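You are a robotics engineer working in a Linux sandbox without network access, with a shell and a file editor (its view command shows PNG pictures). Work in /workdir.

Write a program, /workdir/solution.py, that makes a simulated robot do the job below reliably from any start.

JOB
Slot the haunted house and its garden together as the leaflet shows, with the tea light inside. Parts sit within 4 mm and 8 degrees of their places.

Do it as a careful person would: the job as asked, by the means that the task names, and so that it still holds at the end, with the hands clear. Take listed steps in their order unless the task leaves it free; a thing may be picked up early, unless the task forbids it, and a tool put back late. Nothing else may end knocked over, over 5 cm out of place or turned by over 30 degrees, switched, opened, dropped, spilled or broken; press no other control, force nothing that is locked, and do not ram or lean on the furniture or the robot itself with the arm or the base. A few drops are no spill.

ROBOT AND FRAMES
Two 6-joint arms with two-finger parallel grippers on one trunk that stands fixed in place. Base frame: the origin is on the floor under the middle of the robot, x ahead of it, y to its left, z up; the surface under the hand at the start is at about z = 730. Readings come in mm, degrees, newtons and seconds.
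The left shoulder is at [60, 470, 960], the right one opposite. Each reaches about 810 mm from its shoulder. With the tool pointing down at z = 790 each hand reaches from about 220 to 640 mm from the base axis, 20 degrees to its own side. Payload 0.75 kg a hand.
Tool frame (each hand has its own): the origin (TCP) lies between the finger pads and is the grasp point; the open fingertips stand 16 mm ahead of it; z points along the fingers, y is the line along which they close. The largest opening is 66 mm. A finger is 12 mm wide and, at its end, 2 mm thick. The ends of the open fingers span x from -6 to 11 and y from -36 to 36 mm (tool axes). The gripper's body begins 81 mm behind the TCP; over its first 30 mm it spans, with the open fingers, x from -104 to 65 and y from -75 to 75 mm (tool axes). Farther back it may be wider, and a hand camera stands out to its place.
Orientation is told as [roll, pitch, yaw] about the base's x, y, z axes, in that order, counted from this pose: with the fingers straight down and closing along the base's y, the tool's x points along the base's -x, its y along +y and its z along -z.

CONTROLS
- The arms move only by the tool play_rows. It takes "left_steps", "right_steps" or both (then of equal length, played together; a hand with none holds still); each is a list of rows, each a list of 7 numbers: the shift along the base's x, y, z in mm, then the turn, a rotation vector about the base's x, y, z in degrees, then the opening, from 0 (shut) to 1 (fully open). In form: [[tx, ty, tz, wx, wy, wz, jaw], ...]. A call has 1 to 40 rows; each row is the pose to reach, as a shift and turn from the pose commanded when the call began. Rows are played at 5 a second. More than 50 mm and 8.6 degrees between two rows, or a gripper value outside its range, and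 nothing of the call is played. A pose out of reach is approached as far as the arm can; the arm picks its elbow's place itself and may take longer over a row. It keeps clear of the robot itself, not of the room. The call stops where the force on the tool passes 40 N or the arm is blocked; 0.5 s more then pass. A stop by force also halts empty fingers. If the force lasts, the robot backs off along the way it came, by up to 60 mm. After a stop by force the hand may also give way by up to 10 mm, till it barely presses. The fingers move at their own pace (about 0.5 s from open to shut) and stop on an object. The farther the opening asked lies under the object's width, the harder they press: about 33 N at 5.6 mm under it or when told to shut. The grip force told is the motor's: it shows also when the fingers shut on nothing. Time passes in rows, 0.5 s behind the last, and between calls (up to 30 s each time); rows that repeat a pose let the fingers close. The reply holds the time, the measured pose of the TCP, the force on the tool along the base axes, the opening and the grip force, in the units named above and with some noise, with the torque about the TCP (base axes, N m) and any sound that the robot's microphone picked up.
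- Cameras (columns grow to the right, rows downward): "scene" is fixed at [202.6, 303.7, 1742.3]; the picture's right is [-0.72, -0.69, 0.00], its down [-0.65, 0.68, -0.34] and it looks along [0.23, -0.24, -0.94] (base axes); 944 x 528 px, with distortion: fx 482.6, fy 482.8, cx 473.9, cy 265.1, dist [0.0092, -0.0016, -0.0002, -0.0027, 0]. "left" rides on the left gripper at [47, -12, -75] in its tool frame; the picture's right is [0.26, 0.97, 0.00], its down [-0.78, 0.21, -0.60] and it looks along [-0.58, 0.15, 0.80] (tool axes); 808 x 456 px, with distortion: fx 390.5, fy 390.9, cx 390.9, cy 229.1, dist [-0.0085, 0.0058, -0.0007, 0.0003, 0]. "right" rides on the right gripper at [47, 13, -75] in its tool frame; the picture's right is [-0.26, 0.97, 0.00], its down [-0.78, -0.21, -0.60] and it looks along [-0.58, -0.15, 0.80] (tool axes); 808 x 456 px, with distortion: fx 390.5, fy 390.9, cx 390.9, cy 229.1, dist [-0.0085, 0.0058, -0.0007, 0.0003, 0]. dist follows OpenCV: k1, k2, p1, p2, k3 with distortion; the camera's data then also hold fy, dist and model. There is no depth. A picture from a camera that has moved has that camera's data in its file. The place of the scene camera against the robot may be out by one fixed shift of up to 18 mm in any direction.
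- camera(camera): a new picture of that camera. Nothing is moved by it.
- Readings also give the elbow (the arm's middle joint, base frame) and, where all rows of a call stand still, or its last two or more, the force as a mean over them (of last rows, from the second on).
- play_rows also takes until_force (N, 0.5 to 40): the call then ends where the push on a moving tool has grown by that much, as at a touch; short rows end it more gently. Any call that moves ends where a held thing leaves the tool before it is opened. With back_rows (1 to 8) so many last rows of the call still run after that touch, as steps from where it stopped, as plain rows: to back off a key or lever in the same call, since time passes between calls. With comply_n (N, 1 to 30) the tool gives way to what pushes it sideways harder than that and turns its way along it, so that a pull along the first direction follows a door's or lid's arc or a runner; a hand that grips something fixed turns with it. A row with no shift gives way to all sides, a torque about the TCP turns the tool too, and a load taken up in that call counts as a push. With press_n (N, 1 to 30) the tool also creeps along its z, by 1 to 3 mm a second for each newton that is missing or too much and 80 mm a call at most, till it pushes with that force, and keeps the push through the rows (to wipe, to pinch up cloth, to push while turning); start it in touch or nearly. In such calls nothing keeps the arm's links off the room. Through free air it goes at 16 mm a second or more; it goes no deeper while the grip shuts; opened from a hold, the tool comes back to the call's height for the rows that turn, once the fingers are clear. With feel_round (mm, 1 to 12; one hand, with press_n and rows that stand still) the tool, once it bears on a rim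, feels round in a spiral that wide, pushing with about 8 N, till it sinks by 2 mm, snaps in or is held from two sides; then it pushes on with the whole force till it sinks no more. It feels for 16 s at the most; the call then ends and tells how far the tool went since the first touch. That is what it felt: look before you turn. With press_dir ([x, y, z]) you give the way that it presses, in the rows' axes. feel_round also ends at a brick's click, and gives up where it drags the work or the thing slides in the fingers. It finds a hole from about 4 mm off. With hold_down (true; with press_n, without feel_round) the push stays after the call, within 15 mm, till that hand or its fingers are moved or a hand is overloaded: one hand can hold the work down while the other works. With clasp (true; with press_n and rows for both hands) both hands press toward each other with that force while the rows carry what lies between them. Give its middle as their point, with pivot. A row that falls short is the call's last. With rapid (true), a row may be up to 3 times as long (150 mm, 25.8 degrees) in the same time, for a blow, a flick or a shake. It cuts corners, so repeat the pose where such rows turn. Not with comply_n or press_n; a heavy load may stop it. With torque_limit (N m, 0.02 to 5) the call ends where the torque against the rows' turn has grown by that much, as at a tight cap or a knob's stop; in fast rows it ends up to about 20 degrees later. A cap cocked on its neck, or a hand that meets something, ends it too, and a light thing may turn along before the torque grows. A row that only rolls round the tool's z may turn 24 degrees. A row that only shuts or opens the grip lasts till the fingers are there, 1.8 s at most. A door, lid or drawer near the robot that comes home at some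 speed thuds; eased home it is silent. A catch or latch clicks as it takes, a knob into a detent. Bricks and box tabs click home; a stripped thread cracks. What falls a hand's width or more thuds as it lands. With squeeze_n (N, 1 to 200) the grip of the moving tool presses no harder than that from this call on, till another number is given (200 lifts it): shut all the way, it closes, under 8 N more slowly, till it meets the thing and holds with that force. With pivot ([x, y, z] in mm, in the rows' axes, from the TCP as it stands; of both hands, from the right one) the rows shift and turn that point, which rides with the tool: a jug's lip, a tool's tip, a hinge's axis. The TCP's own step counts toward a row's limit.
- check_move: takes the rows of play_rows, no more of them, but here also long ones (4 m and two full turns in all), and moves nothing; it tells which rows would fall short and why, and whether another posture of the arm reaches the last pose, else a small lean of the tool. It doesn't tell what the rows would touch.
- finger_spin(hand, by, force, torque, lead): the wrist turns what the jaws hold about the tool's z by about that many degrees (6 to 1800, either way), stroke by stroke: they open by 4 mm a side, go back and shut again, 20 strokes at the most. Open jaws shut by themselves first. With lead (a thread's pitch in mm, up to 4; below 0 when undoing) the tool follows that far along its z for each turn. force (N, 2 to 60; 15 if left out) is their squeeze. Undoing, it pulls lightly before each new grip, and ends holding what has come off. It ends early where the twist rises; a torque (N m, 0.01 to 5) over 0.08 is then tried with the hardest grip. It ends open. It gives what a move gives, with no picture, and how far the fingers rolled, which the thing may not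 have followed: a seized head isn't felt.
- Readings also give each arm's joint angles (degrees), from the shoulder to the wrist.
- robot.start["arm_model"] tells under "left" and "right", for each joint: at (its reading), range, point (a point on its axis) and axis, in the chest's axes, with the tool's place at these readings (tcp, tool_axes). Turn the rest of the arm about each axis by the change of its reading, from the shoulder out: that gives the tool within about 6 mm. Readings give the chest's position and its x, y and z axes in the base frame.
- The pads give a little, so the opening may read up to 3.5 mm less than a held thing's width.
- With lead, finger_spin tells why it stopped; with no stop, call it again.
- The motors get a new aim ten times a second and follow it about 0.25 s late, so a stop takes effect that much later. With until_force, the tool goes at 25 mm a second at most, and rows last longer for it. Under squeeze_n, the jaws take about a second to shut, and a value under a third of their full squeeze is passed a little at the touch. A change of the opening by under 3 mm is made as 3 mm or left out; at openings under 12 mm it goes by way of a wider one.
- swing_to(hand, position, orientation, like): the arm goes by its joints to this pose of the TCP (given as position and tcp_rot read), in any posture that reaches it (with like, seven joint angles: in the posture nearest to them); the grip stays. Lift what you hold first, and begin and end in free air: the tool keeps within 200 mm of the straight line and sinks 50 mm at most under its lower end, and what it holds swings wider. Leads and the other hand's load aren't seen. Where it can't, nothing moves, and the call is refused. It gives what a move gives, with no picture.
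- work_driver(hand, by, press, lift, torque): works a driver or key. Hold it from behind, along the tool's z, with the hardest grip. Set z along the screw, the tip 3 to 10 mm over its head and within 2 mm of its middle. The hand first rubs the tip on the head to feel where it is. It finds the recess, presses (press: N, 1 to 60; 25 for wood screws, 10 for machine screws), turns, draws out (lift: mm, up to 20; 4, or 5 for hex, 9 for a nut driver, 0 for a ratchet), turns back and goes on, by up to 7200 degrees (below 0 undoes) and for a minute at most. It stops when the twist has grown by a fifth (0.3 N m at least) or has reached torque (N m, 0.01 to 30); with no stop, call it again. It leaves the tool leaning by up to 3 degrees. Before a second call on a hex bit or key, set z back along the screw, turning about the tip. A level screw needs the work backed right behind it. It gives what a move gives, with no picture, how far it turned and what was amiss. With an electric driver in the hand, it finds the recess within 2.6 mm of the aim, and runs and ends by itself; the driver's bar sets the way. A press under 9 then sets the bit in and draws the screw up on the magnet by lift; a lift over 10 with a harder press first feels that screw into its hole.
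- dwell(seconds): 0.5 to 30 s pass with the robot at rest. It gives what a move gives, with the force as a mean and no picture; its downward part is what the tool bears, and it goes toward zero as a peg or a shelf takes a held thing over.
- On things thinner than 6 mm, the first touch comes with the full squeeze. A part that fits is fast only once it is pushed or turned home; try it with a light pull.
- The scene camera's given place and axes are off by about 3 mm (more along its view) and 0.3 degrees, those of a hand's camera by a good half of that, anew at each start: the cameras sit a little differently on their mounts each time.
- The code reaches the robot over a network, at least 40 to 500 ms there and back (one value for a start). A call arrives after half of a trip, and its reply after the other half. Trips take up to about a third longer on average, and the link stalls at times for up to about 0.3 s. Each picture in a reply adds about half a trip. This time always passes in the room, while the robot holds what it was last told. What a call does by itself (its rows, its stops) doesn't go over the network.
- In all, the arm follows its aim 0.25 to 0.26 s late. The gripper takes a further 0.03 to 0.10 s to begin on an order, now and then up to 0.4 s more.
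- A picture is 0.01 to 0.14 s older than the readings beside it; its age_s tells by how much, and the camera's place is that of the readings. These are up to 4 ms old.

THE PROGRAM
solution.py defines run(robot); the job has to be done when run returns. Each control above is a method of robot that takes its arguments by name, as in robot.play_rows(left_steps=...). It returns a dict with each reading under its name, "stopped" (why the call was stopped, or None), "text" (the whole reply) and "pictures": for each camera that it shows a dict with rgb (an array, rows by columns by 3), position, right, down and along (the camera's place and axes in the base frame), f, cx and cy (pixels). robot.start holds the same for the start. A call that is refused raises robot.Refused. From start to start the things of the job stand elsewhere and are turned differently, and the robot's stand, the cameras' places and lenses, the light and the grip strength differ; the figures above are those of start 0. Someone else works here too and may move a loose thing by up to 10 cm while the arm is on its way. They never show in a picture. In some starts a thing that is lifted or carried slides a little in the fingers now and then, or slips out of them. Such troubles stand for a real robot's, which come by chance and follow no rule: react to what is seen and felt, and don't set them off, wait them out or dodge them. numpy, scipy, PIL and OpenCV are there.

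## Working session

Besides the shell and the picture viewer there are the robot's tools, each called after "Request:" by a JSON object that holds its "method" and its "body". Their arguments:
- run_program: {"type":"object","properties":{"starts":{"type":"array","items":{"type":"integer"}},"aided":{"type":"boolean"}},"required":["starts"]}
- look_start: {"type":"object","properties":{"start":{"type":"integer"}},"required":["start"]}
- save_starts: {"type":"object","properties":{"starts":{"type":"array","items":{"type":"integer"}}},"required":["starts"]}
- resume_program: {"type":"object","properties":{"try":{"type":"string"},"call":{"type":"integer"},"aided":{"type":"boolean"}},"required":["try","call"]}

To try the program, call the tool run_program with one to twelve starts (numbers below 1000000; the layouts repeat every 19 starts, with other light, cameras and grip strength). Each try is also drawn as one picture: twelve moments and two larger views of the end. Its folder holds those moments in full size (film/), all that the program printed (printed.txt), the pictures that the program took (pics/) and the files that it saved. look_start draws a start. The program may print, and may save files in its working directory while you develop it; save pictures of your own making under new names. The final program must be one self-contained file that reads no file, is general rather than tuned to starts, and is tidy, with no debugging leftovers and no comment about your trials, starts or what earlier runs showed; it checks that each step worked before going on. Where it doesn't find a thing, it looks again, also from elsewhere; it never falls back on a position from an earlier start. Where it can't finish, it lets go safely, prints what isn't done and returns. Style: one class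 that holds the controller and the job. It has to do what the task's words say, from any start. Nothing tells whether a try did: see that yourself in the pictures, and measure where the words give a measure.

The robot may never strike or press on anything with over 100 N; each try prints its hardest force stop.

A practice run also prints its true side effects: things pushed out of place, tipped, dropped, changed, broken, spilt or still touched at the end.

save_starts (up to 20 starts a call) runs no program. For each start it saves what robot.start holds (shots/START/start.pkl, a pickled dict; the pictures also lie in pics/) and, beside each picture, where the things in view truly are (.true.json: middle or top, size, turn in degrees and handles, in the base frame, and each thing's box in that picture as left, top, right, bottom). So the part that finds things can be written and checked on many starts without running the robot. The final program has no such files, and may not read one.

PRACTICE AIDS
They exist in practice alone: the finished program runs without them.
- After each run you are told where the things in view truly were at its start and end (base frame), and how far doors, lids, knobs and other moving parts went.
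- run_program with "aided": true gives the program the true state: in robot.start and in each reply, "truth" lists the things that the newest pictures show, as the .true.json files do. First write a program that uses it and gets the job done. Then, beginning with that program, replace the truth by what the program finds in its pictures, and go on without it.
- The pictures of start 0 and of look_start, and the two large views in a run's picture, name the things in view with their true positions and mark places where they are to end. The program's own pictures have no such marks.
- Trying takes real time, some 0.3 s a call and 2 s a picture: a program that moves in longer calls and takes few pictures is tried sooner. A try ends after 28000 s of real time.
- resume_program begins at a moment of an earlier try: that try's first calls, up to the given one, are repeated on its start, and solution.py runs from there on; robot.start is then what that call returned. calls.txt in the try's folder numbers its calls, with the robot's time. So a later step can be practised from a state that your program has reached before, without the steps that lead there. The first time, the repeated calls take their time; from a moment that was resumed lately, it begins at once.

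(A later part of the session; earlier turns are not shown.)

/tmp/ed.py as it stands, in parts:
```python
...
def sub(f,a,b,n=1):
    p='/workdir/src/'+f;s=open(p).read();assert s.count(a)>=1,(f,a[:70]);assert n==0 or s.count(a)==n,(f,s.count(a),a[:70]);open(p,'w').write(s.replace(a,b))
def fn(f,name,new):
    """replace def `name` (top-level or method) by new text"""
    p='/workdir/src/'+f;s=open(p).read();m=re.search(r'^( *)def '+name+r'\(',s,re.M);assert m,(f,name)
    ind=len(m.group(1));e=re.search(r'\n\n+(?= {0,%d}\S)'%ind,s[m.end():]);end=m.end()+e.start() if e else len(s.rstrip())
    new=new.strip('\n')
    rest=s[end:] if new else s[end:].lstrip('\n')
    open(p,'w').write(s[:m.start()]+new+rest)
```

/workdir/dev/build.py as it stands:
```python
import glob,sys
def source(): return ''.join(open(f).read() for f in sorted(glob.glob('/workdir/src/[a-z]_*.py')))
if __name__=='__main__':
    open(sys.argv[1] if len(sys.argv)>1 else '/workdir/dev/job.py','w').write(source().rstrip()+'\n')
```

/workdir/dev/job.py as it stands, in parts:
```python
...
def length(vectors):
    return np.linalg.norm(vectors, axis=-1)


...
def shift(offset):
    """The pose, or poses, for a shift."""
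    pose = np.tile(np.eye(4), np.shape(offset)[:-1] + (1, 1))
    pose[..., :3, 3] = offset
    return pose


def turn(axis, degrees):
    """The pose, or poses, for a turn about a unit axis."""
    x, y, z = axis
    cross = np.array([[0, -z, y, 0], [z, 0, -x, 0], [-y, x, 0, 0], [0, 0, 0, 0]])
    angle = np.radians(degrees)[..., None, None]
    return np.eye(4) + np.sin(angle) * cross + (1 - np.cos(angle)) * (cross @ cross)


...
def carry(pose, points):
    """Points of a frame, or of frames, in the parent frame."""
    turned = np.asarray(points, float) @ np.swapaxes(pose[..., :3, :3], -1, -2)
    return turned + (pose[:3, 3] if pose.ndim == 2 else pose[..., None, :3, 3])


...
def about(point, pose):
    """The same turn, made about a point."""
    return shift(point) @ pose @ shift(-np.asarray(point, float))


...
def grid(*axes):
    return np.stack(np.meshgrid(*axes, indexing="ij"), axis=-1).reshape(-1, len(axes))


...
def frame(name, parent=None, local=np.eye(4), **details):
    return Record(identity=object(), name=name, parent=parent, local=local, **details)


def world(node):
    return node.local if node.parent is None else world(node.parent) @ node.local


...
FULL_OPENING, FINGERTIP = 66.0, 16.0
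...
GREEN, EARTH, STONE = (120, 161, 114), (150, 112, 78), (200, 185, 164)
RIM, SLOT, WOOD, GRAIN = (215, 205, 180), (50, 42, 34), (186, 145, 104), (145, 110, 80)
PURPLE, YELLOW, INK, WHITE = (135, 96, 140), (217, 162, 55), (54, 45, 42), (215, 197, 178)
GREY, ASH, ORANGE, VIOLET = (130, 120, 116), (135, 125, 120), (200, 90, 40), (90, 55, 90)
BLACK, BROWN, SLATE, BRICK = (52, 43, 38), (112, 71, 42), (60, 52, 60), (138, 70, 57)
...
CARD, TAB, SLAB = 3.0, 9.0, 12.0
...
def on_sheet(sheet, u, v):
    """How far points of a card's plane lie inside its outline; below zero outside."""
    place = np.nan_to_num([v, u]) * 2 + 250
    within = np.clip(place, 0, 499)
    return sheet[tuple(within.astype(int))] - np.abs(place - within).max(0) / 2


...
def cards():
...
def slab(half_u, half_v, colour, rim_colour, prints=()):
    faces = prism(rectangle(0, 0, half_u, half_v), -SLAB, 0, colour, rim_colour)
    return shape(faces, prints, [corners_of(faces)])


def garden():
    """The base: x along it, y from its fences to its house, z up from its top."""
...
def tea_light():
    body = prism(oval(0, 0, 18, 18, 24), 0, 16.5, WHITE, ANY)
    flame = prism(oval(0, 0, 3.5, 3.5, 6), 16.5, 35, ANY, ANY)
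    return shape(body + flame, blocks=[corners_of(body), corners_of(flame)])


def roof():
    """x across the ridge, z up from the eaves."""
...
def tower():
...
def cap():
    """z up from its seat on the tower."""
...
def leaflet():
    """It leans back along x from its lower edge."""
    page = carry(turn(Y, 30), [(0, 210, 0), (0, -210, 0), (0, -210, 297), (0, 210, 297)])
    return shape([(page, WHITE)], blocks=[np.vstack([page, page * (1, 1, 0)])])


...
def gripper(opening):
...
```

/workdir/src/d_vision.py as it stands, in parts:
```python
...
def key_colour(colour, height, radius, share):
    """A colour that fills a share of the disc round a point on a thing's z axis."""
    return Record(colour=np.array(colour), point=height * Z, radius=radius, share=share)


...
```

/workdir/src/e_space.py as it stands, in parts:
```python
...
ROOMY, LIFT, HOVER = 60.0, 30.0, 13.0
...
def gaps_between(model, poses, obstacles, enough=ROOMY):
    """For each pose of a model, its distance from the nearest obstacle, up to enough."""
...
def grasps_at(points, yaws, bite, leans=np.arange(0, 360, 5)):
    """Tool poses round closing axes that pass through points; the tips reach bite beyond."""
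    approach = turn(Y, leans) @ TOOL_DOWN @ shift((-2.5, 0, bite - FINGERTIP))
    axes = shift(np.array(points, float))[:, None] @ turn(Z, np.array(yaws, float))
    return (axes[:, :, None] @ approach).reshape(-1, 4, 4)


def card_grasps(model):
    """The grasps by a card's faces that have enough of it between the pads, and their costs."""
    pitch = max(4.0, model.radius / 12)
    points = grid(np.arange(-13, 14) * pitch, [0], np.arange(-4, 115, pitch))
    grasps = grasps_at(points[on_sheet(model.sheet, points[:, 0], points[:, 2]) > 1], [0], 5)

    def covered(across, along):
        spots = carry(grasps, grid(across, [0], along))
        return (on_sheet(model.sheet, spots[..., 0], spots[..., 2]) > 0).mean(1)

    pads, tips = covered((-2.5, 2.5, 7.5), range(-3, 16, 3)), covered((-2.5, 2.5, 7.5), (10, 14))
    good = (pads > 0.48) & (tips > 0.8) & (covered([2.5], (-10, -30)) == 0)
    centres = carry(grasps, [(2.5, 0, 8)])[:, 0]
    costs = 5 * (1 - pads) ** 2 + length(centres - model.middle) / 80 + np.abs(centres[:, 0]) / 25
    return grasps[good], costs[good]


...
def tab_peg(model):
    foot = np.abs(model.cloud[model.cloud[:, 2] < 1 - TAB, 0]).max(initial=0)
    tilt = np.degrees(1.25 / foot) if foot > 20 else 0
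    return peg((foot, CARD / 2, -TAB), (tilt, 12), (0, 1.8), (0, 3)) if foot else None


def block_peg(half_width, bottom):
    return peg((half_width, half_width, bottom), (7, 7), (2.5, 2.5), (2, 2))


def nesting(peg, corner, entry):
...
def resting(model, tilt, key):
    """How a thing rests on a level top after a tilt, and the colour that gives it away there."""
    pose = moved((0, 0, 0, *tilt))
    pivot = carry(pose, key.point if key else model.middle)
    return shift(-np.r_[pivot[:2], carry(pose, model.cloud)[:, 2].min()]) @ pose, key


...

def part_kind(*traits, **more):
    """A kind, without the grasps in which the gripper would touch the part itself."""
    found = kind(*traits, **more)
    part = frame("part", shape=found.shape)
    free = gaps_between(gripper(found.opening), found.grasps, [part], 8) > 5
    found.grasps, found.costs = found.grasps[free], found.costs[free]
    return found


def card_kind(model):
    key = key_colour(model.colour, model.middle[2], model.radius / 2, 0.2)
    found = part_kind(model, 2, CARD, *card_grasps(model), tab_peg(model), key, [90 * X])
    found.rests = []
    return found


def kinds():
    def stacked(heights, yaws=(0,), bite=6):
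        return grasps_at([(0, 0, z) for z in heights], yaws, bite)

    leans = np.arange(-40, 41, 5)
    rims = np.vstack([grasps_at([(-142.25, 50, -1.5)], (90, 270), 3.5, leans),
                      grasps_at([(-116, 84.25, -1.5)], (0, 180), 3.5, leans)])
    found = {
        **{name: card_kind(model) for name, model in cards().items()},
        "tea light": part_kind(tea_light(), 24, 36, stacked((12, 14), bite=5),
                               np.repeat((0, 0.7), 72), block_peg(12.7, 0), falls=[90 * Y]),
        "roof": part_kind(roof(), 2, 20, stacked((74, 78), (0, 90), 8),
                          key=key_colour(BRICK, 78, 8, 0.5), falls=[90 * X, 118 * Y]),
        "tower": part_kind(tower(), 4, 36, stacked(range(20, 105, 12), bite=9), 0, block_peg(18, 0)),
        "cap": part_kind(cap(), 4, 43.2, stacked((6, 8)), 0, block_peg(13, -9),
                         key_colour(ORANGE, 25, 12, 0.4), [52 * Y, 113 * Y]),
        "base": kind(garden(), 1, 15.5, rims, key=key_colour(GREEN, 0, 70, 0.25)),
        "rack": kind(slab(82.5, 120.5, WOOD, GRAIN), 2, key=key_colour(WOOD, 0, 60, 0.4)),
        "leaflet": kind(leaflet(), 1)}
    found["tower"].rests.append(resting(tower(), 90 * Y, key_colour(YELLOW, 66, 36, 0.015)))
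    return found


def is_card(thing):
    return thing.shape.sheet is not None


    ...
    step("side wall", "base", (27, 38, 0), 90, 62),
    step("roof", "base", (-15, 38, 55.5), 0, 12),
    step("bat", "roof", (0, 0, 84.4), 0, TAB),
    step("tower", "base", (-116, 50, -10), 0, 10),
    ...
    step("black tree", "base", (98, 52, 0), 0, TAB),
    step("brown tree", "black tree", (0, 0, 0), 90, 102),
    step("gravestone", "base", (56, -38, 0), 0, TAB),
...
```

```bash
cd /workdir; cat dev/hook.py dev/drive.py dev/ed.py dev/tr.sh dev/off.py dev/planoff.py dev/ov.py dev/pfit.py; ls runs | tail -20
```

```text
"""Development wrapper: logs, overlays, snapshots."""
import os
os.environ.setdefault('OMP_NUM_THREADS','1');os.environ.setdefault('OPENBLAS_NUM_THREADS','1')
import sys,time,pickle,functools,traceback,cv2,numpy as np
cv2.setNumThreads(1)
import job as J
from dbg import draw
LOG=None;T0=time.time();STATE=dict(calls=0,clock=0,pic=0,n=0,depth=0)
def log(*a):
    global LOG
    LOG=LOG or open('trace.txt','w')
    print('%6.0f c%d'%(STATE['clock'],STATE['calls']),' '*STATE['depth'],*a,file=LOG,flush=True)
J.log=log
class Tap:
    def __init__(s,r): s.r=r;s.start=r.start;s.Refused=r.Refused
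    def __getattr__(s,n):
        f=getattr(s.r,n)
        def g(**k):
            STATE['calls']+=1
            try:o=f(**k)
            except s.r.Refused as e: log('REFUSED',n,e);raise
            STATE['clock']=o.get('clock',STATE['clock']);STATE['last']=o if n!='camera' else STATE.get('last')
            odd={k:v for k,v in o.items() if v and not k.startswith(('left_','right_','chest','text','clock','pictures','left joints','right joints'))}
            if odd: log('ODD',n,odd)
            return o
        return g
def wrap(name,after=None,enter=False):
    f=getattr(J.HouseBuilder,name,None)
    if f is None: return
    @functools.wraps(f)
    def g(s,*a,**k):
        if enter: log('>',name,*[getattr(x,'side',None) or getattr(x,'name','') for x in a if isinstance(x,J.Record)]);STATE['depth']+=1
        try: r=f(s,*a,**k)
        except RuntimeError as e:
            if enter and not getattr(e,'told',0): log('!',name,e);e.told=1
            raise
        except Exception as e:
            if not getattr(e,'told',0): log('!BUG',traceback.format_exc());e.told=1
            raise
        finally:
            if enter: STATE['depth']-=1
        if after: after(s,r,*a,**k)
        return r
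    setattr(J.HouseBuilder,name,g)
def after_look(s,v,arm):
    STATE['pic']+=1;v.n=STATE['pic'];v.call=STATE['calls']
    if KEEP: pickle.dump((dict(vars(v),rgb=v.rgb.astype(np.float16),tones=None),[(t.name,J.world(t)) for t in s.things]),open('view%03d.pkl'%v.n,'wb'))
_fit=J.fit
def fit(*a,**k):
    r=_fit(*a,**k);STATE['fit']=r;r.moved=[(n.name,n.local) for n,_ in a[3]]
    if STATE.get('measuring'): r.images=[draw(v,r.edges,1) for v in a[0]]
    return r
J.fit=fit
_measure=J.HouseBuilder.measure
def measure(s,views,needed,around=(),*a,**k):
    targets=list({id(t):t for x in (*needed,*around) for t in(x,J.root_of(x)) if hasattr(t,'shape')}.values())
    before=[J.world(t) for t in targets];STATE['measuring']=True
    try: r=_measure(s,views,needed,around,*a,**k)
    finally: STATE['measuring']=False
    f=STATE['fit'];STATE['n']+=1;os.makedirs('ov',exist_ok=True);cv2.imwrite('ov/%03d.jpg'%STATE['n'],np.hstack(f.images))
    log('M%d'%STATE['n'],'ok' if r else 'BAD',[v.n for v in views],'%d/%.2f'%J.agreement(f,None),*['| %s %s %s'%(t.name,' '.join('%d/%.2f'%J.agreement(f,t,v) for v in views),J.step_of(J.inverse(b)@J.world(t)).round(1)) for t,b in zip(targets,before)])
    return r
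J.HouseBuilder.measure=measure
wrap('look',after_look)
wrap('recognise',lambda s,r,t,views,*a,**k: r>.25 and log('R',t.name,[v.n for v in views],'%.2f'%r,J.step_of(J.world(t)).round(1)))
def after_follow(s,r,arm,path,*a,**k):
    o=STATE['last'];log('f',arm.side[0],len(path),'miss',(J.world(arm.hand)[:3,3]-J.tool_pose(arm.side,path[-1])[:3,3]).round(1),(arm.joints-path[-1]).round(2),'q',arm.joints.round().astype(int),'F',o[arm.side+'_force'],'w',arm.width)
wrap('follow',after_follow)
wrap('carry_through',lambda s,r,arm,goal,poses: log('at',J.step_of(J.inverse(goal)@J.world(arm.held)).round(1),'aim',J.step_of(poses[-1]).round(1)))
for n in 'nest work_down get_ready place_base find_base calibrate survey read_rack park aim_at advance lift seat hand_over set_part let_go seek keep_track find_in_hand check_work inspect grip drag recover put_down'.split(): wrap(n,enter=True)
def after_plan(s,r,part,task):
    log('PLAN',part.name,r.arm.side,r.way,'%.1f'%r.cost,'' if not hasattr(r,'grasp') else 'tcp %s lean %.0f'%(r.grasp[:3,3].round(),np.degrees(np.arctan2(-r.grasp[0,2],-r.grasp[2,2]))))
wrap('plan',after_plan)
wrap('offset_from',lambda s,r,*a,**k: log('OFF',a[0].name,r.round(2)))
wrap('watch',lambda s,r,arm,*a,**k: log('grip',arm.side,J.step_of(J.inverse(J.PADS)@arm.grip.local).round(2)))
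KEEP=False
def snapshot(b,tag):
    d={k:v for k,v in vars(b).items() if k not in('robot','kinds','get_ready')};os.makedirs('snap',exist_ok=True)
    kept=[(t,t.kind,t.shape) for t in b.things]
    for t,_,_ in kept: t.kind=t.shape=None
    pickle.dump((d,{k:STATE[k] for k in('calls','pic','n')}),open('snap/%s_c%d.pkl'%(tag,STATE['calls']),'wb'))
    for t,t.kind,t.shape in kept: pass
def restore(robot,path):
    d,st=pickle.load(open(path,'rb'));b=J.HouseBuilder.__new__(J.HouseBuilder);vars(b).update(d);b.robot=Tap(robot);STATE.update(st)
    b.kinds=J.kinds();STATE['clock']=getattr(robot,'start',None) and robot.start.get('clock',0) or 0
    for t in b.things:
        t.kind=b.kinds[t.name];t.shape=t.kind.shape;t.home=getattr(t,'home',J.world(t))
    return b
def listing(b):
    for t in b.things: log('T',t.name,J.step_of(J.world(t)).round(1))

class Enough(BaseException): pass
MAXFAIL=4
def before(name,act):
    f=getattr(J.HouseBuilder,name)
    def g(s,*a,**k): act(s,*a,**k);return f(s,*a,**k)
    setattr(J.HouseBuilder,name,g)
def b_set(s,task): STATE['fails']=0;snapshot(s,'t%02d'%task.number);log('TASK',task.number,task.name,'cpu %.0f'%time.process_time())
def b_rec(s,task):
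    STATE['fails']=STATE.get('fails',0)+1;snapshot(s,'r%02d'%task.number)
    if STATE['fails']>=MAXFAIL: raise Enough('too many mishaps')
before('set_part',b_set);before('recover',b_rec);before('survey',lambda s:snapshot(s,'cal'));before('assemble',listing);before('check_work',lambda s:snapshot(s,'chk'))
def after_fp(s,r,arm,goal):
    if r is None:
        obs=s.obstacles(arm.held)+s.bodies(arm.other);ends=np.array([arm.joints,goal])
        log('NOPATH',arm.side,arm.joints.round(),goal.round(),[(o.name,g.round(1)) for o in obs for g in [s.clearance(arm,ends,[o],25)] if g.min()<20])
        STATE['np']=STATE.get('np',0)+1;s.np_goal=(arm.side,goal);snapshot(s,'np%d'%STATE['np'])
wrap('find_path',after_fp)
before('travel',lambda s,arm,*goals:[log('UNREACH',arm.side,g.round(),J.joint_room(g).round()) for g in goals if not J.joint_room(g)>-4])
import hook,job as J,time,json,traceback
def run(robot):
    C=json.load(open('/workdir/dev/conf.json'));hook.KEEP=C.get('keep',False);hook.MAXFAIL=C.get('maxfail',4)
    try:
        if C.get('resume'):
            b=hook.restore(robot,'/workdir/runs/'+C['resume'])
            for a in b.arms: a.angles=[0]*7
            if 'left_position' in robot.start: b.note(robot.start)
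            b.get_ready=lambda:True
        else: b=J.HouseBuilder(hook.Tap(robot))
        b.run()
    except hook.Enough as e: print('FAIL',e)
    hook.snapshot(b,'end')
    print(len(b.set_parts),'set',hook.STATE['clock'],'cpu',round(time.process_time()))
import re,sys
def sub(f,a,b,n=1):
    p='/workdir/src/'+f;s=open(p).read();assert s.count(a)>=1,(f,a[:70]);assert n==0 or s.count(a)==n,(f,s.count(a),a[:70]);open(p,'w').write(s.replace(a,b))
def fn(f,name,new):
    """replace def `name` (top-level or method) by new text"""
    p='/workdir/src/'+f;s=open(p).read();m=re.search(r'^( *)def '+name+r'\(',s,re.M);assert m,(f,name)
    ind=len(m.group(1));e=re.search(r'\n\n+(?= {0,%d}\S)'%ind,s[m.end():]);end=m.end()+e.start() if e else len(s.rstrip())
    new=new.strip('\n')
    rest=s[end:] if new else s[end:].lstrip('\n')
    open(p,'w').write(s[:m.start()]+new+rest)
#!/bin/bash
# tr.sh RUN from-pattern [to-pattern] : condensed trace
sed 's/  */ /g;s/\[ /[/g;s/ \]/]/g;s/^ [0-9]* //' /workdir/runs/$1/trace.txt | sed -n "/$2/,${3:+/}${3:-\$}${3:+/}p" | grep -v "${HIDE:- f [lr] \|> aim_at\|> inspect\|> let_go\|> grip\|> park\|> work_down\|^ File\| OFF \| grip [lr]}" | cut -c1-${W:-170}
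import sys,pickle,glob,os; sys.path.insert(0,'/workdir/dev')
import hook,job as J,numpy as np,cv2
from job import *
from dbg import draw;from mont import mont
hook.LOG=sys.stdout
class NoRobot: start=None;Refused=Exception
def load(run,tag): return hook.restore(NoRobot,sorted(glob.glob(f'/workdir/runs/{run}/snap/{tag}_c*.pkl'))[0])
def view(run,n):
    d,T=pickle.load(open(f'/workdir/runs/{run}/view%03d.pkl'%n,'rb'));v=Record(**d);v.rgb=v.rgb.astype(np.float32);v.tones=tone(v.rgb);v.T=T;return v
import sys; sys.path.insert(0,'/workdir/dev')
from off import *
import json,time
def truth(s):
    out={}
    for f in glob.glob(f'/workdir/shots/{s}/pics/*.true.json'):
        T=json.load(open(f));T=T if isinstance(T,list) else T['things']
        for t in T: out[t['name'],tuple(t['centre'])]=t
    return list(out.values())
REL=[('door wall',615,280),('window wall',615,407),('side wall',550,280),('side wall',550,407),('fence',490,280),('fence',490,407),('black tree',615,-190),('brown tree',616,-305),('ghost',550,-190),('bat',550,-290),('gravestone',490,-170),('gravestone',490,-240),('pumpkin',490,-315)]
KNOWN={(9,'cap'):(676,-308,-16),(12,'cap'):(667,-211,9),(16,'cap'):(680,-218,16),(17,'cap'):(706,-401,46),(18,'cap'):(695,-465,15),(15,'tower'):(669,-348,-29),(15,'cap'):(453,-441,-9),(9,'tower'):(364,-405,17),(12,'tower'):(313,-271,-41),(16,'tower'):(354,-322,48),(17,'tower'):(385,-371,-48),(5,'cap'):(333,-331,-10),(6,'cap'):(290,-450,20)}
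def scene(s):
    class R: start=pickle.load(open(f'/workdir/shots/{s}/start.pkl','rb'));Refused=Exception
    b=HouseBuilder(R);T=truth(s);g={t['name']:t for t in T};b.mat=739;b.floor.local=shift(739*Z)
    ref=[n for n in('door wall','window wall','black tree') if n in g][0];r=[x for x in REL if x[0]==ref][0]
    B=shift((*g[ref]['centre'][:2],0))@turn(Z,g[ref]['yaw']+90)@shift((-r[1],-r[2],0))
    b.base.local=shift((*g['garden base']['centre'][:2],751))@turn(Z,g['garden base']['yaw']);b.things=[b.base,frame('leaflet',None,B@shift((660,44,739)),shape=leaflet())]
    racks=[frame('rack',None,B@shift((553,y,751)),shape=slab(82.5,120.5,WOOD,GRAIN),play=BOARD_PLAY) for y in(344,-256)];b.things+=racks
    for n,x,y in REL:
        p=b.new_thing(n);p.local=B@shift((x,y,741 if n in('side wall','brown tree') else 751))@turn(Z,90);attach(p,racks[y<0]);b.things.append(p)
    for n,d in(('tea light',(316,29)),('roof',(354,316)),('tower',(364,-446)),('cap',(352,-341))):
        p=b.new_thing(n)
        if n in g:
            t=g[n];p.local=shift((*t['centre'][:2],t['foot_top_z'][0] if n!='roof' else 739))@turn(Z,t['yaw'])
            if t['tilt']>45: p.local=p.local@shift((-57,0,18))@turn(Y,90)
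        else: p.local=B@shift((*d,749 if n=='cap' else 735))@turn(Z,s*20)
        if (s,n) in KNOWN: k=KNOWN[s,n];p.local=shift((k[0],k[1],749 if n=='cap' else 739))@turn(Z,k[2])
        b.things.append(p)
    for a in b.arms: b.locate(a,shift((330,-340*MIRROR[a.side],1040))@TOOL_DOWN)
    for t in b.things: t.home=t.local
    return b
if __name__=='__main__':
  for s in map(int,sys.argv[1:]):
    b=scene(s);out=[];t0=time.time();done=[]
    for task in LEAFLET:
        part=max([t for t in b.things if t.name==task.name and t not in done],key=lambda t:abs(world(t)[1,3]));done.append(part)
        if task.name=='window wall':
            t1=time.time();p=b.best_base_pose();p=b.base.local if p is None else p;out.append('[%s t%.0f]'%(np.r_[(p-b.base.local)[:2,3],step_of(inverse(b.base.local)@p)[5]].round().astype(int),time.time()-t1));b.base.local=p
        o=b.plan(part,task)
        if o.cost>9:
            pk=min(h.costs.min() for h in b.holds(part,world(part),part.kind.grasps).values())
            if pk>3.5:
                r=min((t for t in b.things if t.name=='rack'),key=lambda t:length(world(t)[:3,3]-world(part)[:3,3]));p=b.best_rack_pose(r,part,task,o.cost)
                if p is not None: out.append('{%.0f %s}'%(o.cost,np.r_[(p-r.local)[:2,3],step_of(inverse(r.local)@p)[5]].round().astype(int)));r.local=p;o=b.plan(part,task)
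        if np.isfinite(o.cost): out.append('%s:%s%s%.0f'%(task.name[:3],o.arm.side[0],dict(straight='',handover='H',stopover='S')[o.way],o.cost))
        else:
            k=part.kind;out.append('%s:XX(p%s,g%s)'%(task.name[:3],*[[int(np.isfinite(h.costs).sum()) for h in H.values()] for H in(b.holds(part,world(part),k.grasps),b.holds(part,b.goal_of(task),k.grasps,task))]))
        part.parent=b.support_for(task);part.local=task.place
    print(s,' '.join(out).replace(', ','/'),'t%.0f'%(time.time()-t0),flush=True)
import sys;sys.path.insert(0,'/workdir/dev')
import cv2;from mont import mont
run,cols,scale=sys.argv[1],int(sys.argv[2]),float(sys.argv[3]);ims=[]
for n in sys.argv[4:]:
    im=cv2.imread(f'/workdir/runs/{run}/ov/%03d.jpg'%int(n))
    for k in range(0,im.shape[1],808):
        p=im[:,k:k+808].copy();cv2.putText(p,n,(5,30),0,1,(0,255,255),2);ims.append(p)
mont(ims,'/workdir/pics/g.png',cols,scale)
import sys; sys.path.insert(0,'/workdir/dev')
from off import *
import json,inspect
from scipy.spatial import cKDTree
hook.log=lambda *a:None
def picview(b,run,name):
    p=json.load(open(f'/workdir/runs/{run}/pics/{name}.json'));p['rgb']=cv2.imread(f'/workdir/runs/{run}/pics/{name}.png')[...,::-1].copy()
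    arm=b.arms['right' in name];b.locate(arm,picture_pose(p)@inverse(arm.read_mount))
    v=make_view(p,world(arm.hand)@arm.mount,arm.gain,[]);v.side=arm.side;v.n=name;return v
def paramfit(fn,names,items,rounds=4):
    par={k:v.default for k,v in inspect.signature(fn).parameters.items()}
    T=[frame('t',None,pose,shape=fn(**par)) for v,pose in items]
    for it in range(rounds):
        sh=fn(**par);D=[]
        for n in names:
            for d in(.011,-.011,.003):
                s2=fn(**{**par,n:par[n]+d})
                if s2.points.shape==sh.points.shape: break
            D.append((s2.points-sh.points)/d)
        H=np.eye(len(names))/9;g=np.zeros(len(names));tree=cKDTree(sh.points);R=[]
        for t,(v,_) in zip(T,items):
            t.shape=sh;r=fit([v],[t],[t],[(t,LOOSE_PLAY*(1,1,1,2,2,1))],20 if it==0 else 0,(6,5,4,3));R.append(r)
            if not r.edges: continue
            e=r.edges[0];S=edge_equations(e,[t]);i=tree.query(e.points)[1];B=np.array([(S[:,:3]*d[i]).sum(1) for d in D]).T
            w=e.matched*e.weight/(1+(e.miss/(2 if it<2 else 1))**2);P=inverse(S.T@(S*w[:,None])+np.diag(1/LOOSE_PLAY**2))
            C=S.T@(B*w[:,None]);H+=B.T@(B*w[:,None])-C.T@P@C;g+=B.T@(w*e.miss)-C.T@P@(S.T@(w*e.miss))
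        x=np.linalg.solve(H,g)
        if it<rounds-1:
            for n,d in zip(names,x): par[n]+=d
    print(fn.__name__,{n:f'{par[n]:.2f}({s:.2f})' for n,s in zip(names,np.sqrt(np.diag(inverse(H))))})
    for t,r in zip(T,R): print(step_of(t.local).round(1),agreement(r,t))
    return [draw(v,r.edges,2.5,crop=True) for (v,_),r in zip(items,R)]
018_start3
019_start1
019_start3
019_start4
019_start7
020_start3
021_start3
022_start3
023_start38
023_start39
023_start40
023_start42
023_start43
023_start44
023_start45
023_start46
023_start47
023_start49
023_start53
023_start56
```

```bash
cd /workdir; for s in 39 40 42 49 53 56; do echo == $s; HIDE=' f [lr] \|> aim_at\|> inspect\|> let_go\|> grip\|> park\|> work_down\|^ File\| grip [lr]\|PLAN\|> lift\|> keep\|> adv\|> set_part' W=130 dev/tr.sh 023_start$s "TASK 5" "TASK 7" | grep "TASK\|OFF\| at \|!\|> " | tail -22; done
```

```text
== 39
c193 > seat left roof
c193 OFF roof [-239.23 -164.73 -42.12 0.07 -0.28 26.92]
c198 OFF roof [1.29 2.76 23.84 0.56 -0.69 -0.24]
c198 OFF roof [1.29 2.76 23.84 0.56 -0.69 -0.24]
c199 at [0.7 -0.6 15.7 -0. -0.1 0.3] aim [0. 0. 16. 0. 0. 0.]
c200 at [-1. 1.8 0.5 0.1 0.1 -0.2] aim [0. 0. 1.7 0. 0. 0.]
c201 at [-1.1 -0.8 0. -0.3 0.3 0.] aim [0. 0. -2.5 0. 0. 0.]
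c203 OFF roof [-0.2 -0.4 -0.09 -0.1 0.11 0.03]
c207 OFF roof [-0.11 -0.3 -0.42 -0.17 0.03 -0.23]
c207 TASK 6 bat cpu 75
c209 OFF bat [-349.65 -27.54 -140.31 0.8 0.13 0.24]
c214 OFF bat [-348.66 -26.67 -140.36 0.56 -0.05 0.28]
c216 > seat right bat
c216 OFF bat [-348.69 -28.27 -109.99 0.59 -0.29 0.09]
c223 OFF bat [-0.81 -3.09 25.01 -0.57 -0.88 -0.51]
c223 OFF bat [-0.81 -3.09 25.01 -0.57 -0.88 -0.51]
c223 > nest right
c224 at [-0.3 0.8 0.7 0.1 0.4 0.4] aim [0. 0. 3. 0. 0. 0.]
c225 at [-0.2 -1.2 -0.9 0.1 -0.5 -0.3] aim [0. 0. -2.5 0. 0. 0.]
c227 OFF bat [-0.24 -0.38 -0.85 0.25 -0.2 -0.37]
c231 OFF bat [-0.12 0.22 -0.41 0.63 -0.33 -0.06]
c231 TASK 7 tower cpu 78
== 40
c358 > seat right bat
c358 OFF bat [346.86 -14.73 -108.52 -0.22 0.17 -12.25]
c362 OFF bat [0.39 -0.63 19.99 0.53 -0.37 0.42]
c362 OFF bat [0.39 -0.63 19.99 0.53 -0.37 0.42]
c362 > nest right
c363 at [1.4 0.9 4.4 0.2 -0.1 0.1] aim [0. 0. 3. 0. 0. 0.]
c364 at [0.6 2.9 0.1 0.4 0.5 -0.1] aim [0. 0. -2.5 0. 0. 0.]
c366 OFF bat [0.11 -0.13 0.48 0.58 0.34 0.26]
c370 OFF bat [-0.28 -0.05 0.51 0.37 0.31 0.15]
c370 TASK 7 tower cpu 127
c704 TASK 5 roof cpu 211
c706 OFF roof [0.42 -4.5 0.08 0.07 -0.02 -0.19]
c706 ! advance no grasp takes the roof to its place
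c706 > recover roof
c712 OFF roof [0.46 -4.62 0. 0.09 -0.08 -0.2]
c712 ! advance no grasp takes the roof to its place
c712 > recover roof
c718 OFF roof [0.45 -4.6 -0.01 0.05 -0.13 -0.16]
c718 ! advance no grasp takes the roof to its place
c718 > recover roof
c724 OFF roof [0.36 -4.57 0.17 -0.03 -0.1 -0.24]
c724 ! advance no grasp takes the roof to its place
== 42
c259 > seat left roof
c259 OFF roof [-316.46 -40.37 -38.45 -0.12 -0.25 -62.1]
c266 OFF roof [0.59 -2.93 13.99 -1.84 -0.18 0.16]
c266 OFF roof [0.59 -2.93 13.99 -1.84 -0.18 0.16]
c267 at [1. 0.8 13.8 0.3 -0.1 0.2] aim [0. 0. 16. 0. 0. 0.]
c268 at [0.2 -2. 0.1 -0.3 -0. -0.] aim [0. 0. -0.2 0. 0. 0.]
c269 at [0.5 -1.3 0. -0.1 0. 0.3] aim [0. 0. -2.5 0. 0. 0.]
c271 OFF roof [-0.33 -0.88 -0.04 0.03 -0.11 0.3]
c275 OFF roof [0.42 -1.19 -0.33 0.08 -0.01 0.52]
c275 TASK 6 bat cpu 122
c277 OFF bat [-343.55 14.08 -138.67 -0.42 0.09 -13.7]
c283 OFF bat [343.89 -13.89 -140.36 0.39 -0.07 -13.6]
c285 > seat right bat
c285 OFF bat [344.06 -14.85 -110.87 0.25 -0.05 -13.56]
c292 OFF bat [-0.42 2.21 21.37 0.02 0.65 0.18]
c292 OFF bat [-0.42 2.21 21.37 0.02 0.65 0.18]
c292 > nest right
c293 at [0. 0. 1.7 -0. -0. -0.3] aim [0. 0. 3. 0. 0. 0.]
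c294 at [0.4 1.2 -0.7 0. 0. -0.1] aim [0. 0. -2.5 0. 0. 0.]
c296 OFF bat [-0.13 0.23 -1.08 0.07 0.39 -0.22]
c300 OFF bat [0.03 -0.2 -0.74 -1.28 0.37 0.21]
c300 TASK 7 tower cpu 126
== 49
c332 > seat right roof
c332 OFF roof [-207.8 -159.74 -37.23 -0.14 -0.08 49.98]
c336 OFF roof [-0.52 2.12 22.08 0.34 0.27 0.28]
c336 OFF roof [-0.52 2.12 22.08 0.34 0.27 0.28]
c337 at [-1.8 0. 17.7 0.1 0.1 0.1] aim [0. 0. 16. 0. 0. 0.]
c338 at [0.1 1.3 3.9 0.3 0.2 0.2] aim [0. 0. 3.7 0. 0. 0.]
c339 at [-0.5 2.6 0.3 0.7 0.1 0.4] aim [0. 0. -2.5 0. 0. 0.]
c341 OFF roof [-0.3 1.38 -0.16 0.31 -0.08 0.04]
c345 OFF roof [-0.08 2.03 -0.18 0.02 -0.21 -0.2]
c345 TASK 6 bat cpu 102
c348 OFF bat [-327.59 -57.21 -140.85 0.67 -0.53 -0.82]
c353 OFF bat [328.11 57.33 -142.65 0.09 0.59 -0.89]
c355 > seat right bat
c355 OFF bat [326.3 57.12 -112.07 0.15 0.56 -0.91]
c359 OFF bat [1.04 0.02 13.83 0.02 -0.8 -0.04]
c359 OFF bat [1.04 0.02 13.83 0.02 -0.8 -0.04]
c359 > nest right
c360 at [1.3 1. 4.6 0.4 0.2 0.2] aim [0. 0. 3. 0. 0. 0.]
c361 at [0.5 -0.5 -1. 0.1 0.1 0.1] aim [0. 0. -2.5 0. 0. 0.]
c363 OFF bat [-0.37 -0.34 -0.29 0.16 0.81 0.07]
c367 OFF bat [-1.08 -0.84 -0.04 -0.1 0.19 0.76]
c367 TASK 7 tower cpu 106
== 53
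c220 > seat left roof
c220 OFF roof [-218.64 -103.24 -40.78 -0.53 0.15 -18.84]
c225 OFF roof [0.45 0.53 11.59 -2.02 -0.05 0.32]
c225 OFF roof [0.45 0.53 11.59 -2.02 -0.05 0.32]
c226 at [0. 1.2 15.8 0.1 0.2 0.1] aim [0. 0. 16. 0. 0. 0.]
c227 at [0.2 -0.7 -0.4 0.1 0.1 -0.] aim [0. 0. 1.8 0. 0. 0.]
c228 at [0.4 -2.6 -0.4 -0.3 0. 0.1] aim [0. 0. -2.5 0. 0. 0.]
c230 OFF roof [-0.52 -1.5 -0.21 -0.08 0.04 0.03]
c234 OFF roof [-0.56 -1.54 -0.33 0.02 0.09 0.33]
c234 TASK 6 bat cpu 77
c237 OFF bat [-348.67 -62.07 -139.86 0.97 0.46 -1.11]
c242 OFF bat [348.18 62.48 -140.08 -0.05 -0.15 -0.9]
c247 > seat right bat
c247 OFF bat [348.13 61.05 -109.5 -0.19 -0.02 -0.64]
c253 OFF bat [0.05 0.57 27.01 0.36 0.25 0.2]
c253 OFF bat [0.05 0.57 27.01 0.36 0.25 0.2]
c253 > nest right
c254 at [0.5 -1. 1.4 -0. -0. 0.2] aim [0. 0. 3. 0. 0. 0.]
c255 at [0.3 1.1 0. 0.2 0.3 -0.] aim [0. 0. -2.5 0. 0. 0.]
c257 OFF bat [0.59 0.25 -0.97 -0.1 0.87 -0.11]
c261 OFF bat [-0.05 -0.76 -0.44 -1.03 0.65 0.22]
c261 TASK 7 tower cpu 81
== 56
c266 > seat right roof
c266 OFF roof [-82.8 -97.28 -27.7 0.36 -0.37 -38.36]
c271 OFF roof [0.62 -2.03 27.99 -0.31 0.68 -0.2]
c271 OFF roof [0.62 -2.03 27.99 -0.31 0.68 -0.2]
c272 at [0.1 -0.7 13.1 0.1 -0.2 0.] aim [0. 0. 16. 0. 0. 0.]
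c273 at [-0.2 0.9 0. 0.2 0.1 0.] aim [0. 0. -0.9 0. 0. 0.]
c274 at [-0.2 2.2 0. 0.6 0.1 0.] aim [0. 0. -2.5 0. 0. 0.]
c276 OFF roof [-0.36 2.18 0.01 -0.02 0. 0.11]
c280 OFF roof [-0.03 2.17 -0.24 -0.09 0.03 0.07]
c280 TASK 6 bat cpu 109
c283 OFF bat [-365.32 12.82 -138.84 0.05 -0.09 -12.64]
c288 OFF bat [-365.52 13.83 -140.06 -0.44 0.24 -12.62]
c290 > seat right bat
c290 OFF bat [-363.21 15.06 -111.52 0.09 0.03 -12.56]
c295 OFF bat [0.79 0.32 23.22 -0.08 -0.22 0.32]
c295 OFF bat [0.79 0.32 23.22 -0.08 -0.22 0.32]
c295 > nest right
c296 at [0. -0.7 3. 0.1 -0.1 0.2] aim [0. 0. 3. 0. 0. 0.]
c297 at [0. 0.9 -1.4 0.1 0.2 -0.1] aim [0. 0. -2.5 0. 0. 0.]
c299 OFF bat [-0.01 -0.02 -0.75 0.42 0.1 -0.12]
c303 OFF bat [-0.42 -0.41 -0.82 0.77 -0.18 0.6]
c303 TASK 7 tower cpu 113
```

```bash
cd /workdir; grep -h "ODD" runs/023*/trace.txt runs/02[012]*/trace.txt runs/019*/trace.txt | sed 's/  */ /g' | cut -c1-200 | sort | uniq -c | sort -rn | head -20; grep -n -B7 -A2 "ODD" runs/023_start49/trace.txt | sed 's/  */ /g' | cut -c1-190 | head -50; cat runs/023_start49/printed.txt | tail -30 | cut -c1-250
```

```text
      1  857 c332 ODD play_rows {'heard': 'crack'}
      1  757 c310 ODD play_rows {'stopped': 'stopped in row 8 (right hand): the held thing left the tool; the commanded pose is now the measured one', 'stopped in row 8 (right hand)': 'the held thing left the
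      1  438 c159 ODD play_rows {'stops so far': '2, the hardest at 40 N'}
      1  436 c158 ODD play_rows {'stops so far': '2, the hardest at 40 N'}
      1  434 c157 ODD play_rows {'stops so far': '2, the hardest at 40 N'}
      1  432 c156 ODD play_rows {'stops so far': '2, the hardest at 40 N'}
      1  431 c155 ODD play_rows {'stops so far': '2, the hardest at 40 N'}
      1  428 c153 ODD play_rows {'stops so far': '2, the hardest at 40 N'}
      1  424 c152 ODD play_rows {'stops so far': '2, the hardest at 40 N'}
      1  422 c150 ODD play_rows {'stops so far': '2, the hardest at 40 N'}
      1  419 c149 ODD play_rows {'stops so far': '2, the hardest at 40 N'}
      1  410 c148 ODD play_rows {'stops so far': '2, the hardest at 40 N'}
      1  407 c147 ODD play_rows {'stops so far': '2, the hardest at 40 N'}
      1  406 c146 ODD play_rows {'stops so far': '2, the hardest at 40 N'}
      1  404 c145 ODD play_rows {'stops so far': '2, the hardest at 40 N'}
      1  403 c144 ODD play_rows {'stops so far': '2, the hardest at 40 N'}
      1  401 c143 ODD swing_to {'stops so far': '2, the hardest at 40 N'}
      1  400 c142 ODD play_rows {'stopped': 'stopped in row 1 (right hand): the force on the tool passed its limit at 40 N (the readings are from after the stop); the commanded pose is now the measured one', 
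      1  399 c147 ODD play_rows {'stops so far': '1, the hardest at 40 N'}
      1  399 c141 ODD play_rows {'stops so far': '1, the hardest at 40 N'}
511- 745 c306 M70 ok [97] 102/0.91 | roof 102/0.91 [-0.7 2.3 1.4 0.2 0.2 -0.9]
512- 748 c307 f r 11 miss [ 0.1 -0.3 -0.8] [-0.01 0.05 0.04 -0.09 -0.03 0.25] q [ 62 52 61 -12 28 18] F [-3.2, -6.0, 0.6] w 35.7
513- 750 c308 OFF roof [-236.49 -132.03 -66.87 -0.1 -0.07 52.16]
514- 750 c308 > lift right
515- 755 c309 f r 22 miss [0.2 1.1 1.9] [-0.02 -0.05 -0.17 0.29 -0.12 -0.23] q [ 62 49 60 -11 31 16] F [0.2, -0.2, -2.5] w 19.2
516- 755 c309 > seat right roof
517- 755 c309 OFF roof [-238.25 -131.74 -34.97 0.07 0.22 52.24]
518: 757 c310 ODD play_rows {'stopped': 'stopped in row 8 (right hand): the held thing left the tool; the commanded pose is now the measured one', 'stopped in row 8 (right hand)': 'the held 
519- 758 c311 ! seat the right arm stopped: stopped in row 8 (right hand): the held thing left the tool; the commanded pose is now the measured one
520- 758 c311 > recover roof
--
919- 1311 c542 > lift right rack
920- 1316 c543 f r 22 miss [-0.5 1.2 -1.1] [-0. 0.11 -0.03 0.44 -0.07 -0.42] q [ 17 32 93 -16 61 -65] F [-1.3, 0.5, -3.0] w 1.8
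921- 1316 c544 M122 ok [168] 47/1.00 | rack 47/1.00 [ 0.1 -0. -0.2 -0. 0. 0.1]
922- 1316 c544 > seat right gravestone
923- 1316 c544 OFF gravestone [-204.61 -33.29 30.86 0.29 -0.68 -0.64]
924- 1316 c544 > park left
925- 1322 c545 f l 22 miss [-0.2 -1.3 -0.7] [ 0.16 0.06 0.07 0.11 -0.16 -0.34] q [ 26 -11 106 0 85 25] F [2.5, -1.3, 0.5] w 66.1
926: 1329 c547 ODD play_rows {'stopped': 'stopped in row 7 (right hand): the held thing left the tool; the commanded pose is now the measured one', 'stopped in row 7 (right hand)': 'the held
927- 1330 c548 ! seat the right arm stopped: stopped in row 7 (right hand): the held thing left the tool; the commanded pose is now the measured one
928- 1330 c548 > recover gravestone
At the roof: the right arm stopped: stopped in row 8 (right hand): the held thing left the tool; the commanded pose is now the measured one.
At the brown tree: the brown tree isn't seen over the black tree.
At the gravestone: the right arm stopped: stopped in row 7 (right hand): the held thing left the tool; the commanded pose is now the measured one.
At the gravestone: the gravestone is nowhere to be seen.
At the gravestone: the gravestone is nowhere to be seen.
At the gravestone: the gravestone is nowhere to be seen.
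FAIL too many mishaps
11 set 2022.4 cpu 554
```

```bash
cd /workdir; cp -r src src_023; cat > /tmp/e1.py <<'EOF'
import sys; sys.path.insert(0,'/workdir/dev')
from ed import *
E='e_space.py'
fn(E,'card_grasps','''
def style(width, grasps, costs=0, slack=16, squeeze=200, pinch=False):
    """A way to hold a thing that is so wide between the fingers: its grasps, and their costs."""
    return Record(width=width, grasps=grasps, costs=costs + np.zeros(len(grasps)), pinch=pinch,
                  opening=min(FULL_OPENING, round(width + slack)), snug=round(width + 5),
                  squeeze=squeeze)


def by_faces(model):
    """The grasps by a card's faces that keep enough of it between the pads, even if it sags."""
    pitch = max(4.0, model.radius / 12)
    points = grid(np.arange(-13, 14) * pitch, [0], np.arange(-4, 115, pitch))
    grasps = grasps_at(points[on_sheet(model.sheet, points[:, 0], points[:, 2]) > 1], [0], 5)

    def covered(across, along, sag=0):
        spots = carry(grasps, grid(across, [0], along))
        return (on_sheet(model.sheet, spots[..., 0], spots[..., 2] + sag) > 0).mean(1)

    pads, sagged = (covered((-2.5, 2.5, 7.5), range(-3, 16, 3), sag) for sag in (0, 12))
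    good = ((pads > 0.48) & (covered((-2.5, 2.5, 7.5), (10, 14)) > 0.8)
            & (covered([2.5], (-10, -30)) == 0))
    centres = carry(grasps, [(2.5, 0, 8)])[:, 0]
    costs = (5 * (1 - pads) ** 2 + 2 * (1 - sagged) ** 2 + length(centres - model.middle) / 80
             + np.abs(centres[:, 0]) / 25)
    return style(CARD, grasps[good], costs[good])


def by_edges(model):
    """The gentle pinches by two edges that lift a card where it lies flat: a style for each width."""
    leans, along, found = np.arange(-45, 46, 15), np.arange(-90, 90, 0.5), {}
    raised = np.tile(6 * np.abs(np.sin(np.radians(leans))), 2)[:, None] * Z
    hands = shift(raised) @ grasps_at([-CARD / 2 * Z], (0, 180), 0, leans)
    for angle, offset in grid(np.arange(0, 180, 15), np.arange(-52, 53, 4)):
        strip = shift(model.middle) @ turn(X, 90) @ turn(Z, angle) @ shift(offset * X)
        points = carry(strip, grid(np.arange(-6, 7, 2), along, [0]))
        inside = (on_sheet(model.sheet, points[:, 0], points[:, 2]) > 0).reshape(7, -1)
        ends = np.flatnonzero(np.diff(inside.any(0)))
        for first, last in itertools.product(ends[::2], ends[1::2]):
            width, bearing = 3 * round((last - first) / 6), inside[:, (first + 2, last - 1)]
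            if 9 <= width < FULL_OPENING and bearing[2:5].all():
                cost = 6 - 3 * bearing.mean() + abs(offset) / 15 + max(0, width - 52) / 4
                middle = strip @ shift((along[first] + along[last] + 0.5) / 2 * Y)
                found.setdefault(width, []).append((middle @ hands, np.full(len(hands), cost)))
    return [style(width, *map(np.concatenate, zip(*pinches)), squeeze=6, pinch=True)
            for width, pinches in found.items()]
''')
fn(E,'block_peg','''
def block_peg(half_width, bottom):
    return peg((half_width, half_width, bottom), (7, 7), (4, 4), (2.7, 2.7))
''')
fn(E,'nesting','''
def nesting(peg, corner, entry, sweep=1.0):
    """The poses over its place by which a peg comes down, slides into a corner, and rights itself."""
    inset, overrun = np.array([-peg.inset, peg.overrun]) * corner * sweep
    stages = [(0, 0, entry + HOVER, 0), (*inset, entry + 3, 1), (*inset, entry - 2.5, 1),
              (*overrun, entry - 2.7, 1), (*overrun / 2, entry - 5, 0.4), (0, 0, entry - 6, 0)]
    steps = np.array([np.interp(np.arange(31), (0, 6, 11, 19, 26, 30), values)
                      for values in zip(*stages)]).T
    tilts = steps[:, 3:] * peg.tilts * corner
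    return shift(steps[:, :3]) @ about(peg.toe * (*corner, 1),
                                       turn(X, -tilts[:, 1]) @ turn(Y, tilts[:, 0]))
''')
fn(E,'kind','''
def kind(model, turns, styles=(), peg=None, key=None, falls=()):
    """What things of one kind share: they look alike after each of so many turns about their z,
    are held in those styles, the usual one first, and may lie tilted in those ways after a fall."""
    return Record(shape=model, turns=turn(Z, np.arange(turns) * 360 / turns), styles=styles,
                  peg=peg, key=key, rests=[resting(model, 0 * Z, key)],
                  falls=[resting(model, tilt, key) for tilt in falls])
''')
fn(E,'part_kind','''
def part_kind(model, turns, styles, *traits, **more):
    """A kind, without the grasps in which the open gripper would touch the part itself."""
    for way in styles:
        gaps = gaps_between(gripper(way.opening), way.grasps, [frame("part", shape=model)], 8)
        free = gaps > min(5, (way.opening - way.width) / 2 - 1.5)
        way.grasps, way.costs = way.grasps[free], way.costs[free]
    return kind(model, turns, [way for way in styles if len(way.grasps)], *traits, **more)
''')
fn(E,'card_kind','''
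def card_kind(model):
    key = key_colour(model.colour, model.middle[2], model.radius / 2, 0.2)
    found = part_kind(model, 2, [by_faces(model), *by_edges(model)], tab_peg(model), key, [90 * X])
    found.rests = []
    return found
''')
fn(E,'kinds','''
def kinds():
    def stacked(width, heights, bite, yaws=(0,), rising_cost=0, **more):
        grasps = grasps_at([(0, 0, z) for z in heights], yaws, bite)
        costs = rising_cost * (np.array(heights) - heights[0])
        return [style(width, grasps, np.repeat(costs, len(grasps) // len(heights)), **more)]

    leans = np.arange(-40, 41, 5)
    rims = np.vstack([grasps_at([(-142.25, 50, -1.5)], (90, 270), 3.5, leans),
                      grasps_at([(-116, 84.25, -1.5)], (0, 180), 3.5, leans)])
    found = {
        **{name: card_kind(model) for name, model in cards().items()},
        "tea light": part_kind(tea_light(), 24, stacked(36, (12, 14), 5, rising_cost=0.35),
                               block_peg(12.7, 0), falls=[90 * Y]),
        "roof": part_kind(roof(), 2, stacked(20, (66, 70, 74, 78), 8, (0, 90), 0.15),
                          key=key_colour(BRICK, 78, 8, 0.5), falls=[90 * X, 118 * Y]),
        "tower": part_kind(tower(), 4, stacked(36, range(20, 105, 12), 9), block_peg(18, 0)),
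        "cap": part_kind(cap(), 4, stacked(43.2, (6, 8), 6, squeeze=15), block_peg(13, -9),
                         key_colour(ORANGE, 25, 12, 0.4), [52 * Y, 113 * Y]),
        "base": kind(garden(), 1, [style(15.5, rims, slack=30)], key=key_colour(GREEN, 0, 70, 0.25)),
        "rack": kind(slab(82.5, 120.5, WOOD, GRAIN), 2, key=key_colour(WOOD, 0, 60, 0.4)),
        "leaflet": kind(leaflet(), 1)}
    found["tower"].rests.append(resting(tower(), 90 * Y, key_colour(YELLOW, 66, 36, 0.015)))
    return found
''')
fn(E,'give_of','''
def lies_flat(thing):
    return is_card(thing) and abs(world(thing)[2, 1]) > 0.5


def give_of(part, seated):
    """How a grasp may be off a part's true pose: a card leans in its slot, a loose solid
    swivels in the closing fingers."""
    if is_card(part) and (seated or not lies_flat(part)):
        return about(-TAB / 2 * Z, turn(X, np.array([0, -2.5, 2.5])))
    return turn(Z, np.array([0.0] if seated or len(part.kind.turns) != 4 else [0, -14, 14]))
''')
fn(E,'step','''
def step(name, on, place, yaw, depth, guide=None, slides=False, numbers=itertools.count()):
    """A part, what it is set on, its place there, and how far it goes into that place. It may be
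    guided there by a part that it crosses, and it may be free to slide along the roof's ridge."""
    return Record(name=name, on=on, place=shift(place) @ turn(Z, yaw), depth=depth, guide=guide,
                  slides=slides, number=next(numbers))
''')
sub(E,'step("roof", "base", (-15, 38, 55.5), 0, 12),','step("roof", "base", (-15, 38, 55.5), 0, 12, slides=True),')
sub(E,'step("bat", "roof", (0, 0, 84.4), 0, TAB),','step("bat", "roof", (0, 0, 84.4), 0, TAB, slides=True),')
sub(E,'step("brown tree", "black tree", (0, 0, 0), 90, 102),','step("brown tree", "base", (98, 52, 0), 90, 102, guide="black tree"),')
EOF
python3 /tmp/e1.py; python3 dev/build.py; cd dev; python3 - <<'EOF'
import time,job as J,numpy as np
t=time.time();K=J.kinds();print(time.time()-t)
for n,k in K.items(): print(n,[(s.width,len(s.grasps)//(14 if s.pinch else 1),round(float(s.costs.min()),1)) for s in k.styles])
EOF
```

```text
5.296648263931274
door wall [(3.0, 2555, 0.0), (48, 0, 6.6), (45, 6, 5.4)]
window wall [(3.0, 2624, 0.1), (48, 0, 6.6), (21, 0, 3.0), (42, 0, 4.0)]
side wall [(3.0, 4037, 0.2), (63, 19, 5.8)]
bat [(3.0, 1515, 0.1)]
black tree [(3.0, 2976, 0.2), (21, 2, 4.1), (63, 4, 7.9)]
brown tree [(3.0, 2528, 0.1), (21, 2, 4.3), (63, 4, 7.6), (48, 0, 6.0)]
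gravestone [(3.0, 2382, 0.1), (54, 1, 4.4), (33, 6, 3.0)]
pumpkin [(3.0, 2301, 0.1), (51, 1, 3.9), (45, 2, 3.9)]
ghost [(3.0, 3249, 0.1), (39, 1, 5.6), (30, 0, 5.0)]
fence [(3.0, 4106, 0.1)]
tea light [(36, 144, 0.0)]
roof [(20, 132, 0.0)]
tower [(36, 493, 0.0)]
cap [(43.2, 144, 0.0)]
base [(15.5, 68, 0.0)]
rack []
leaflet []
```

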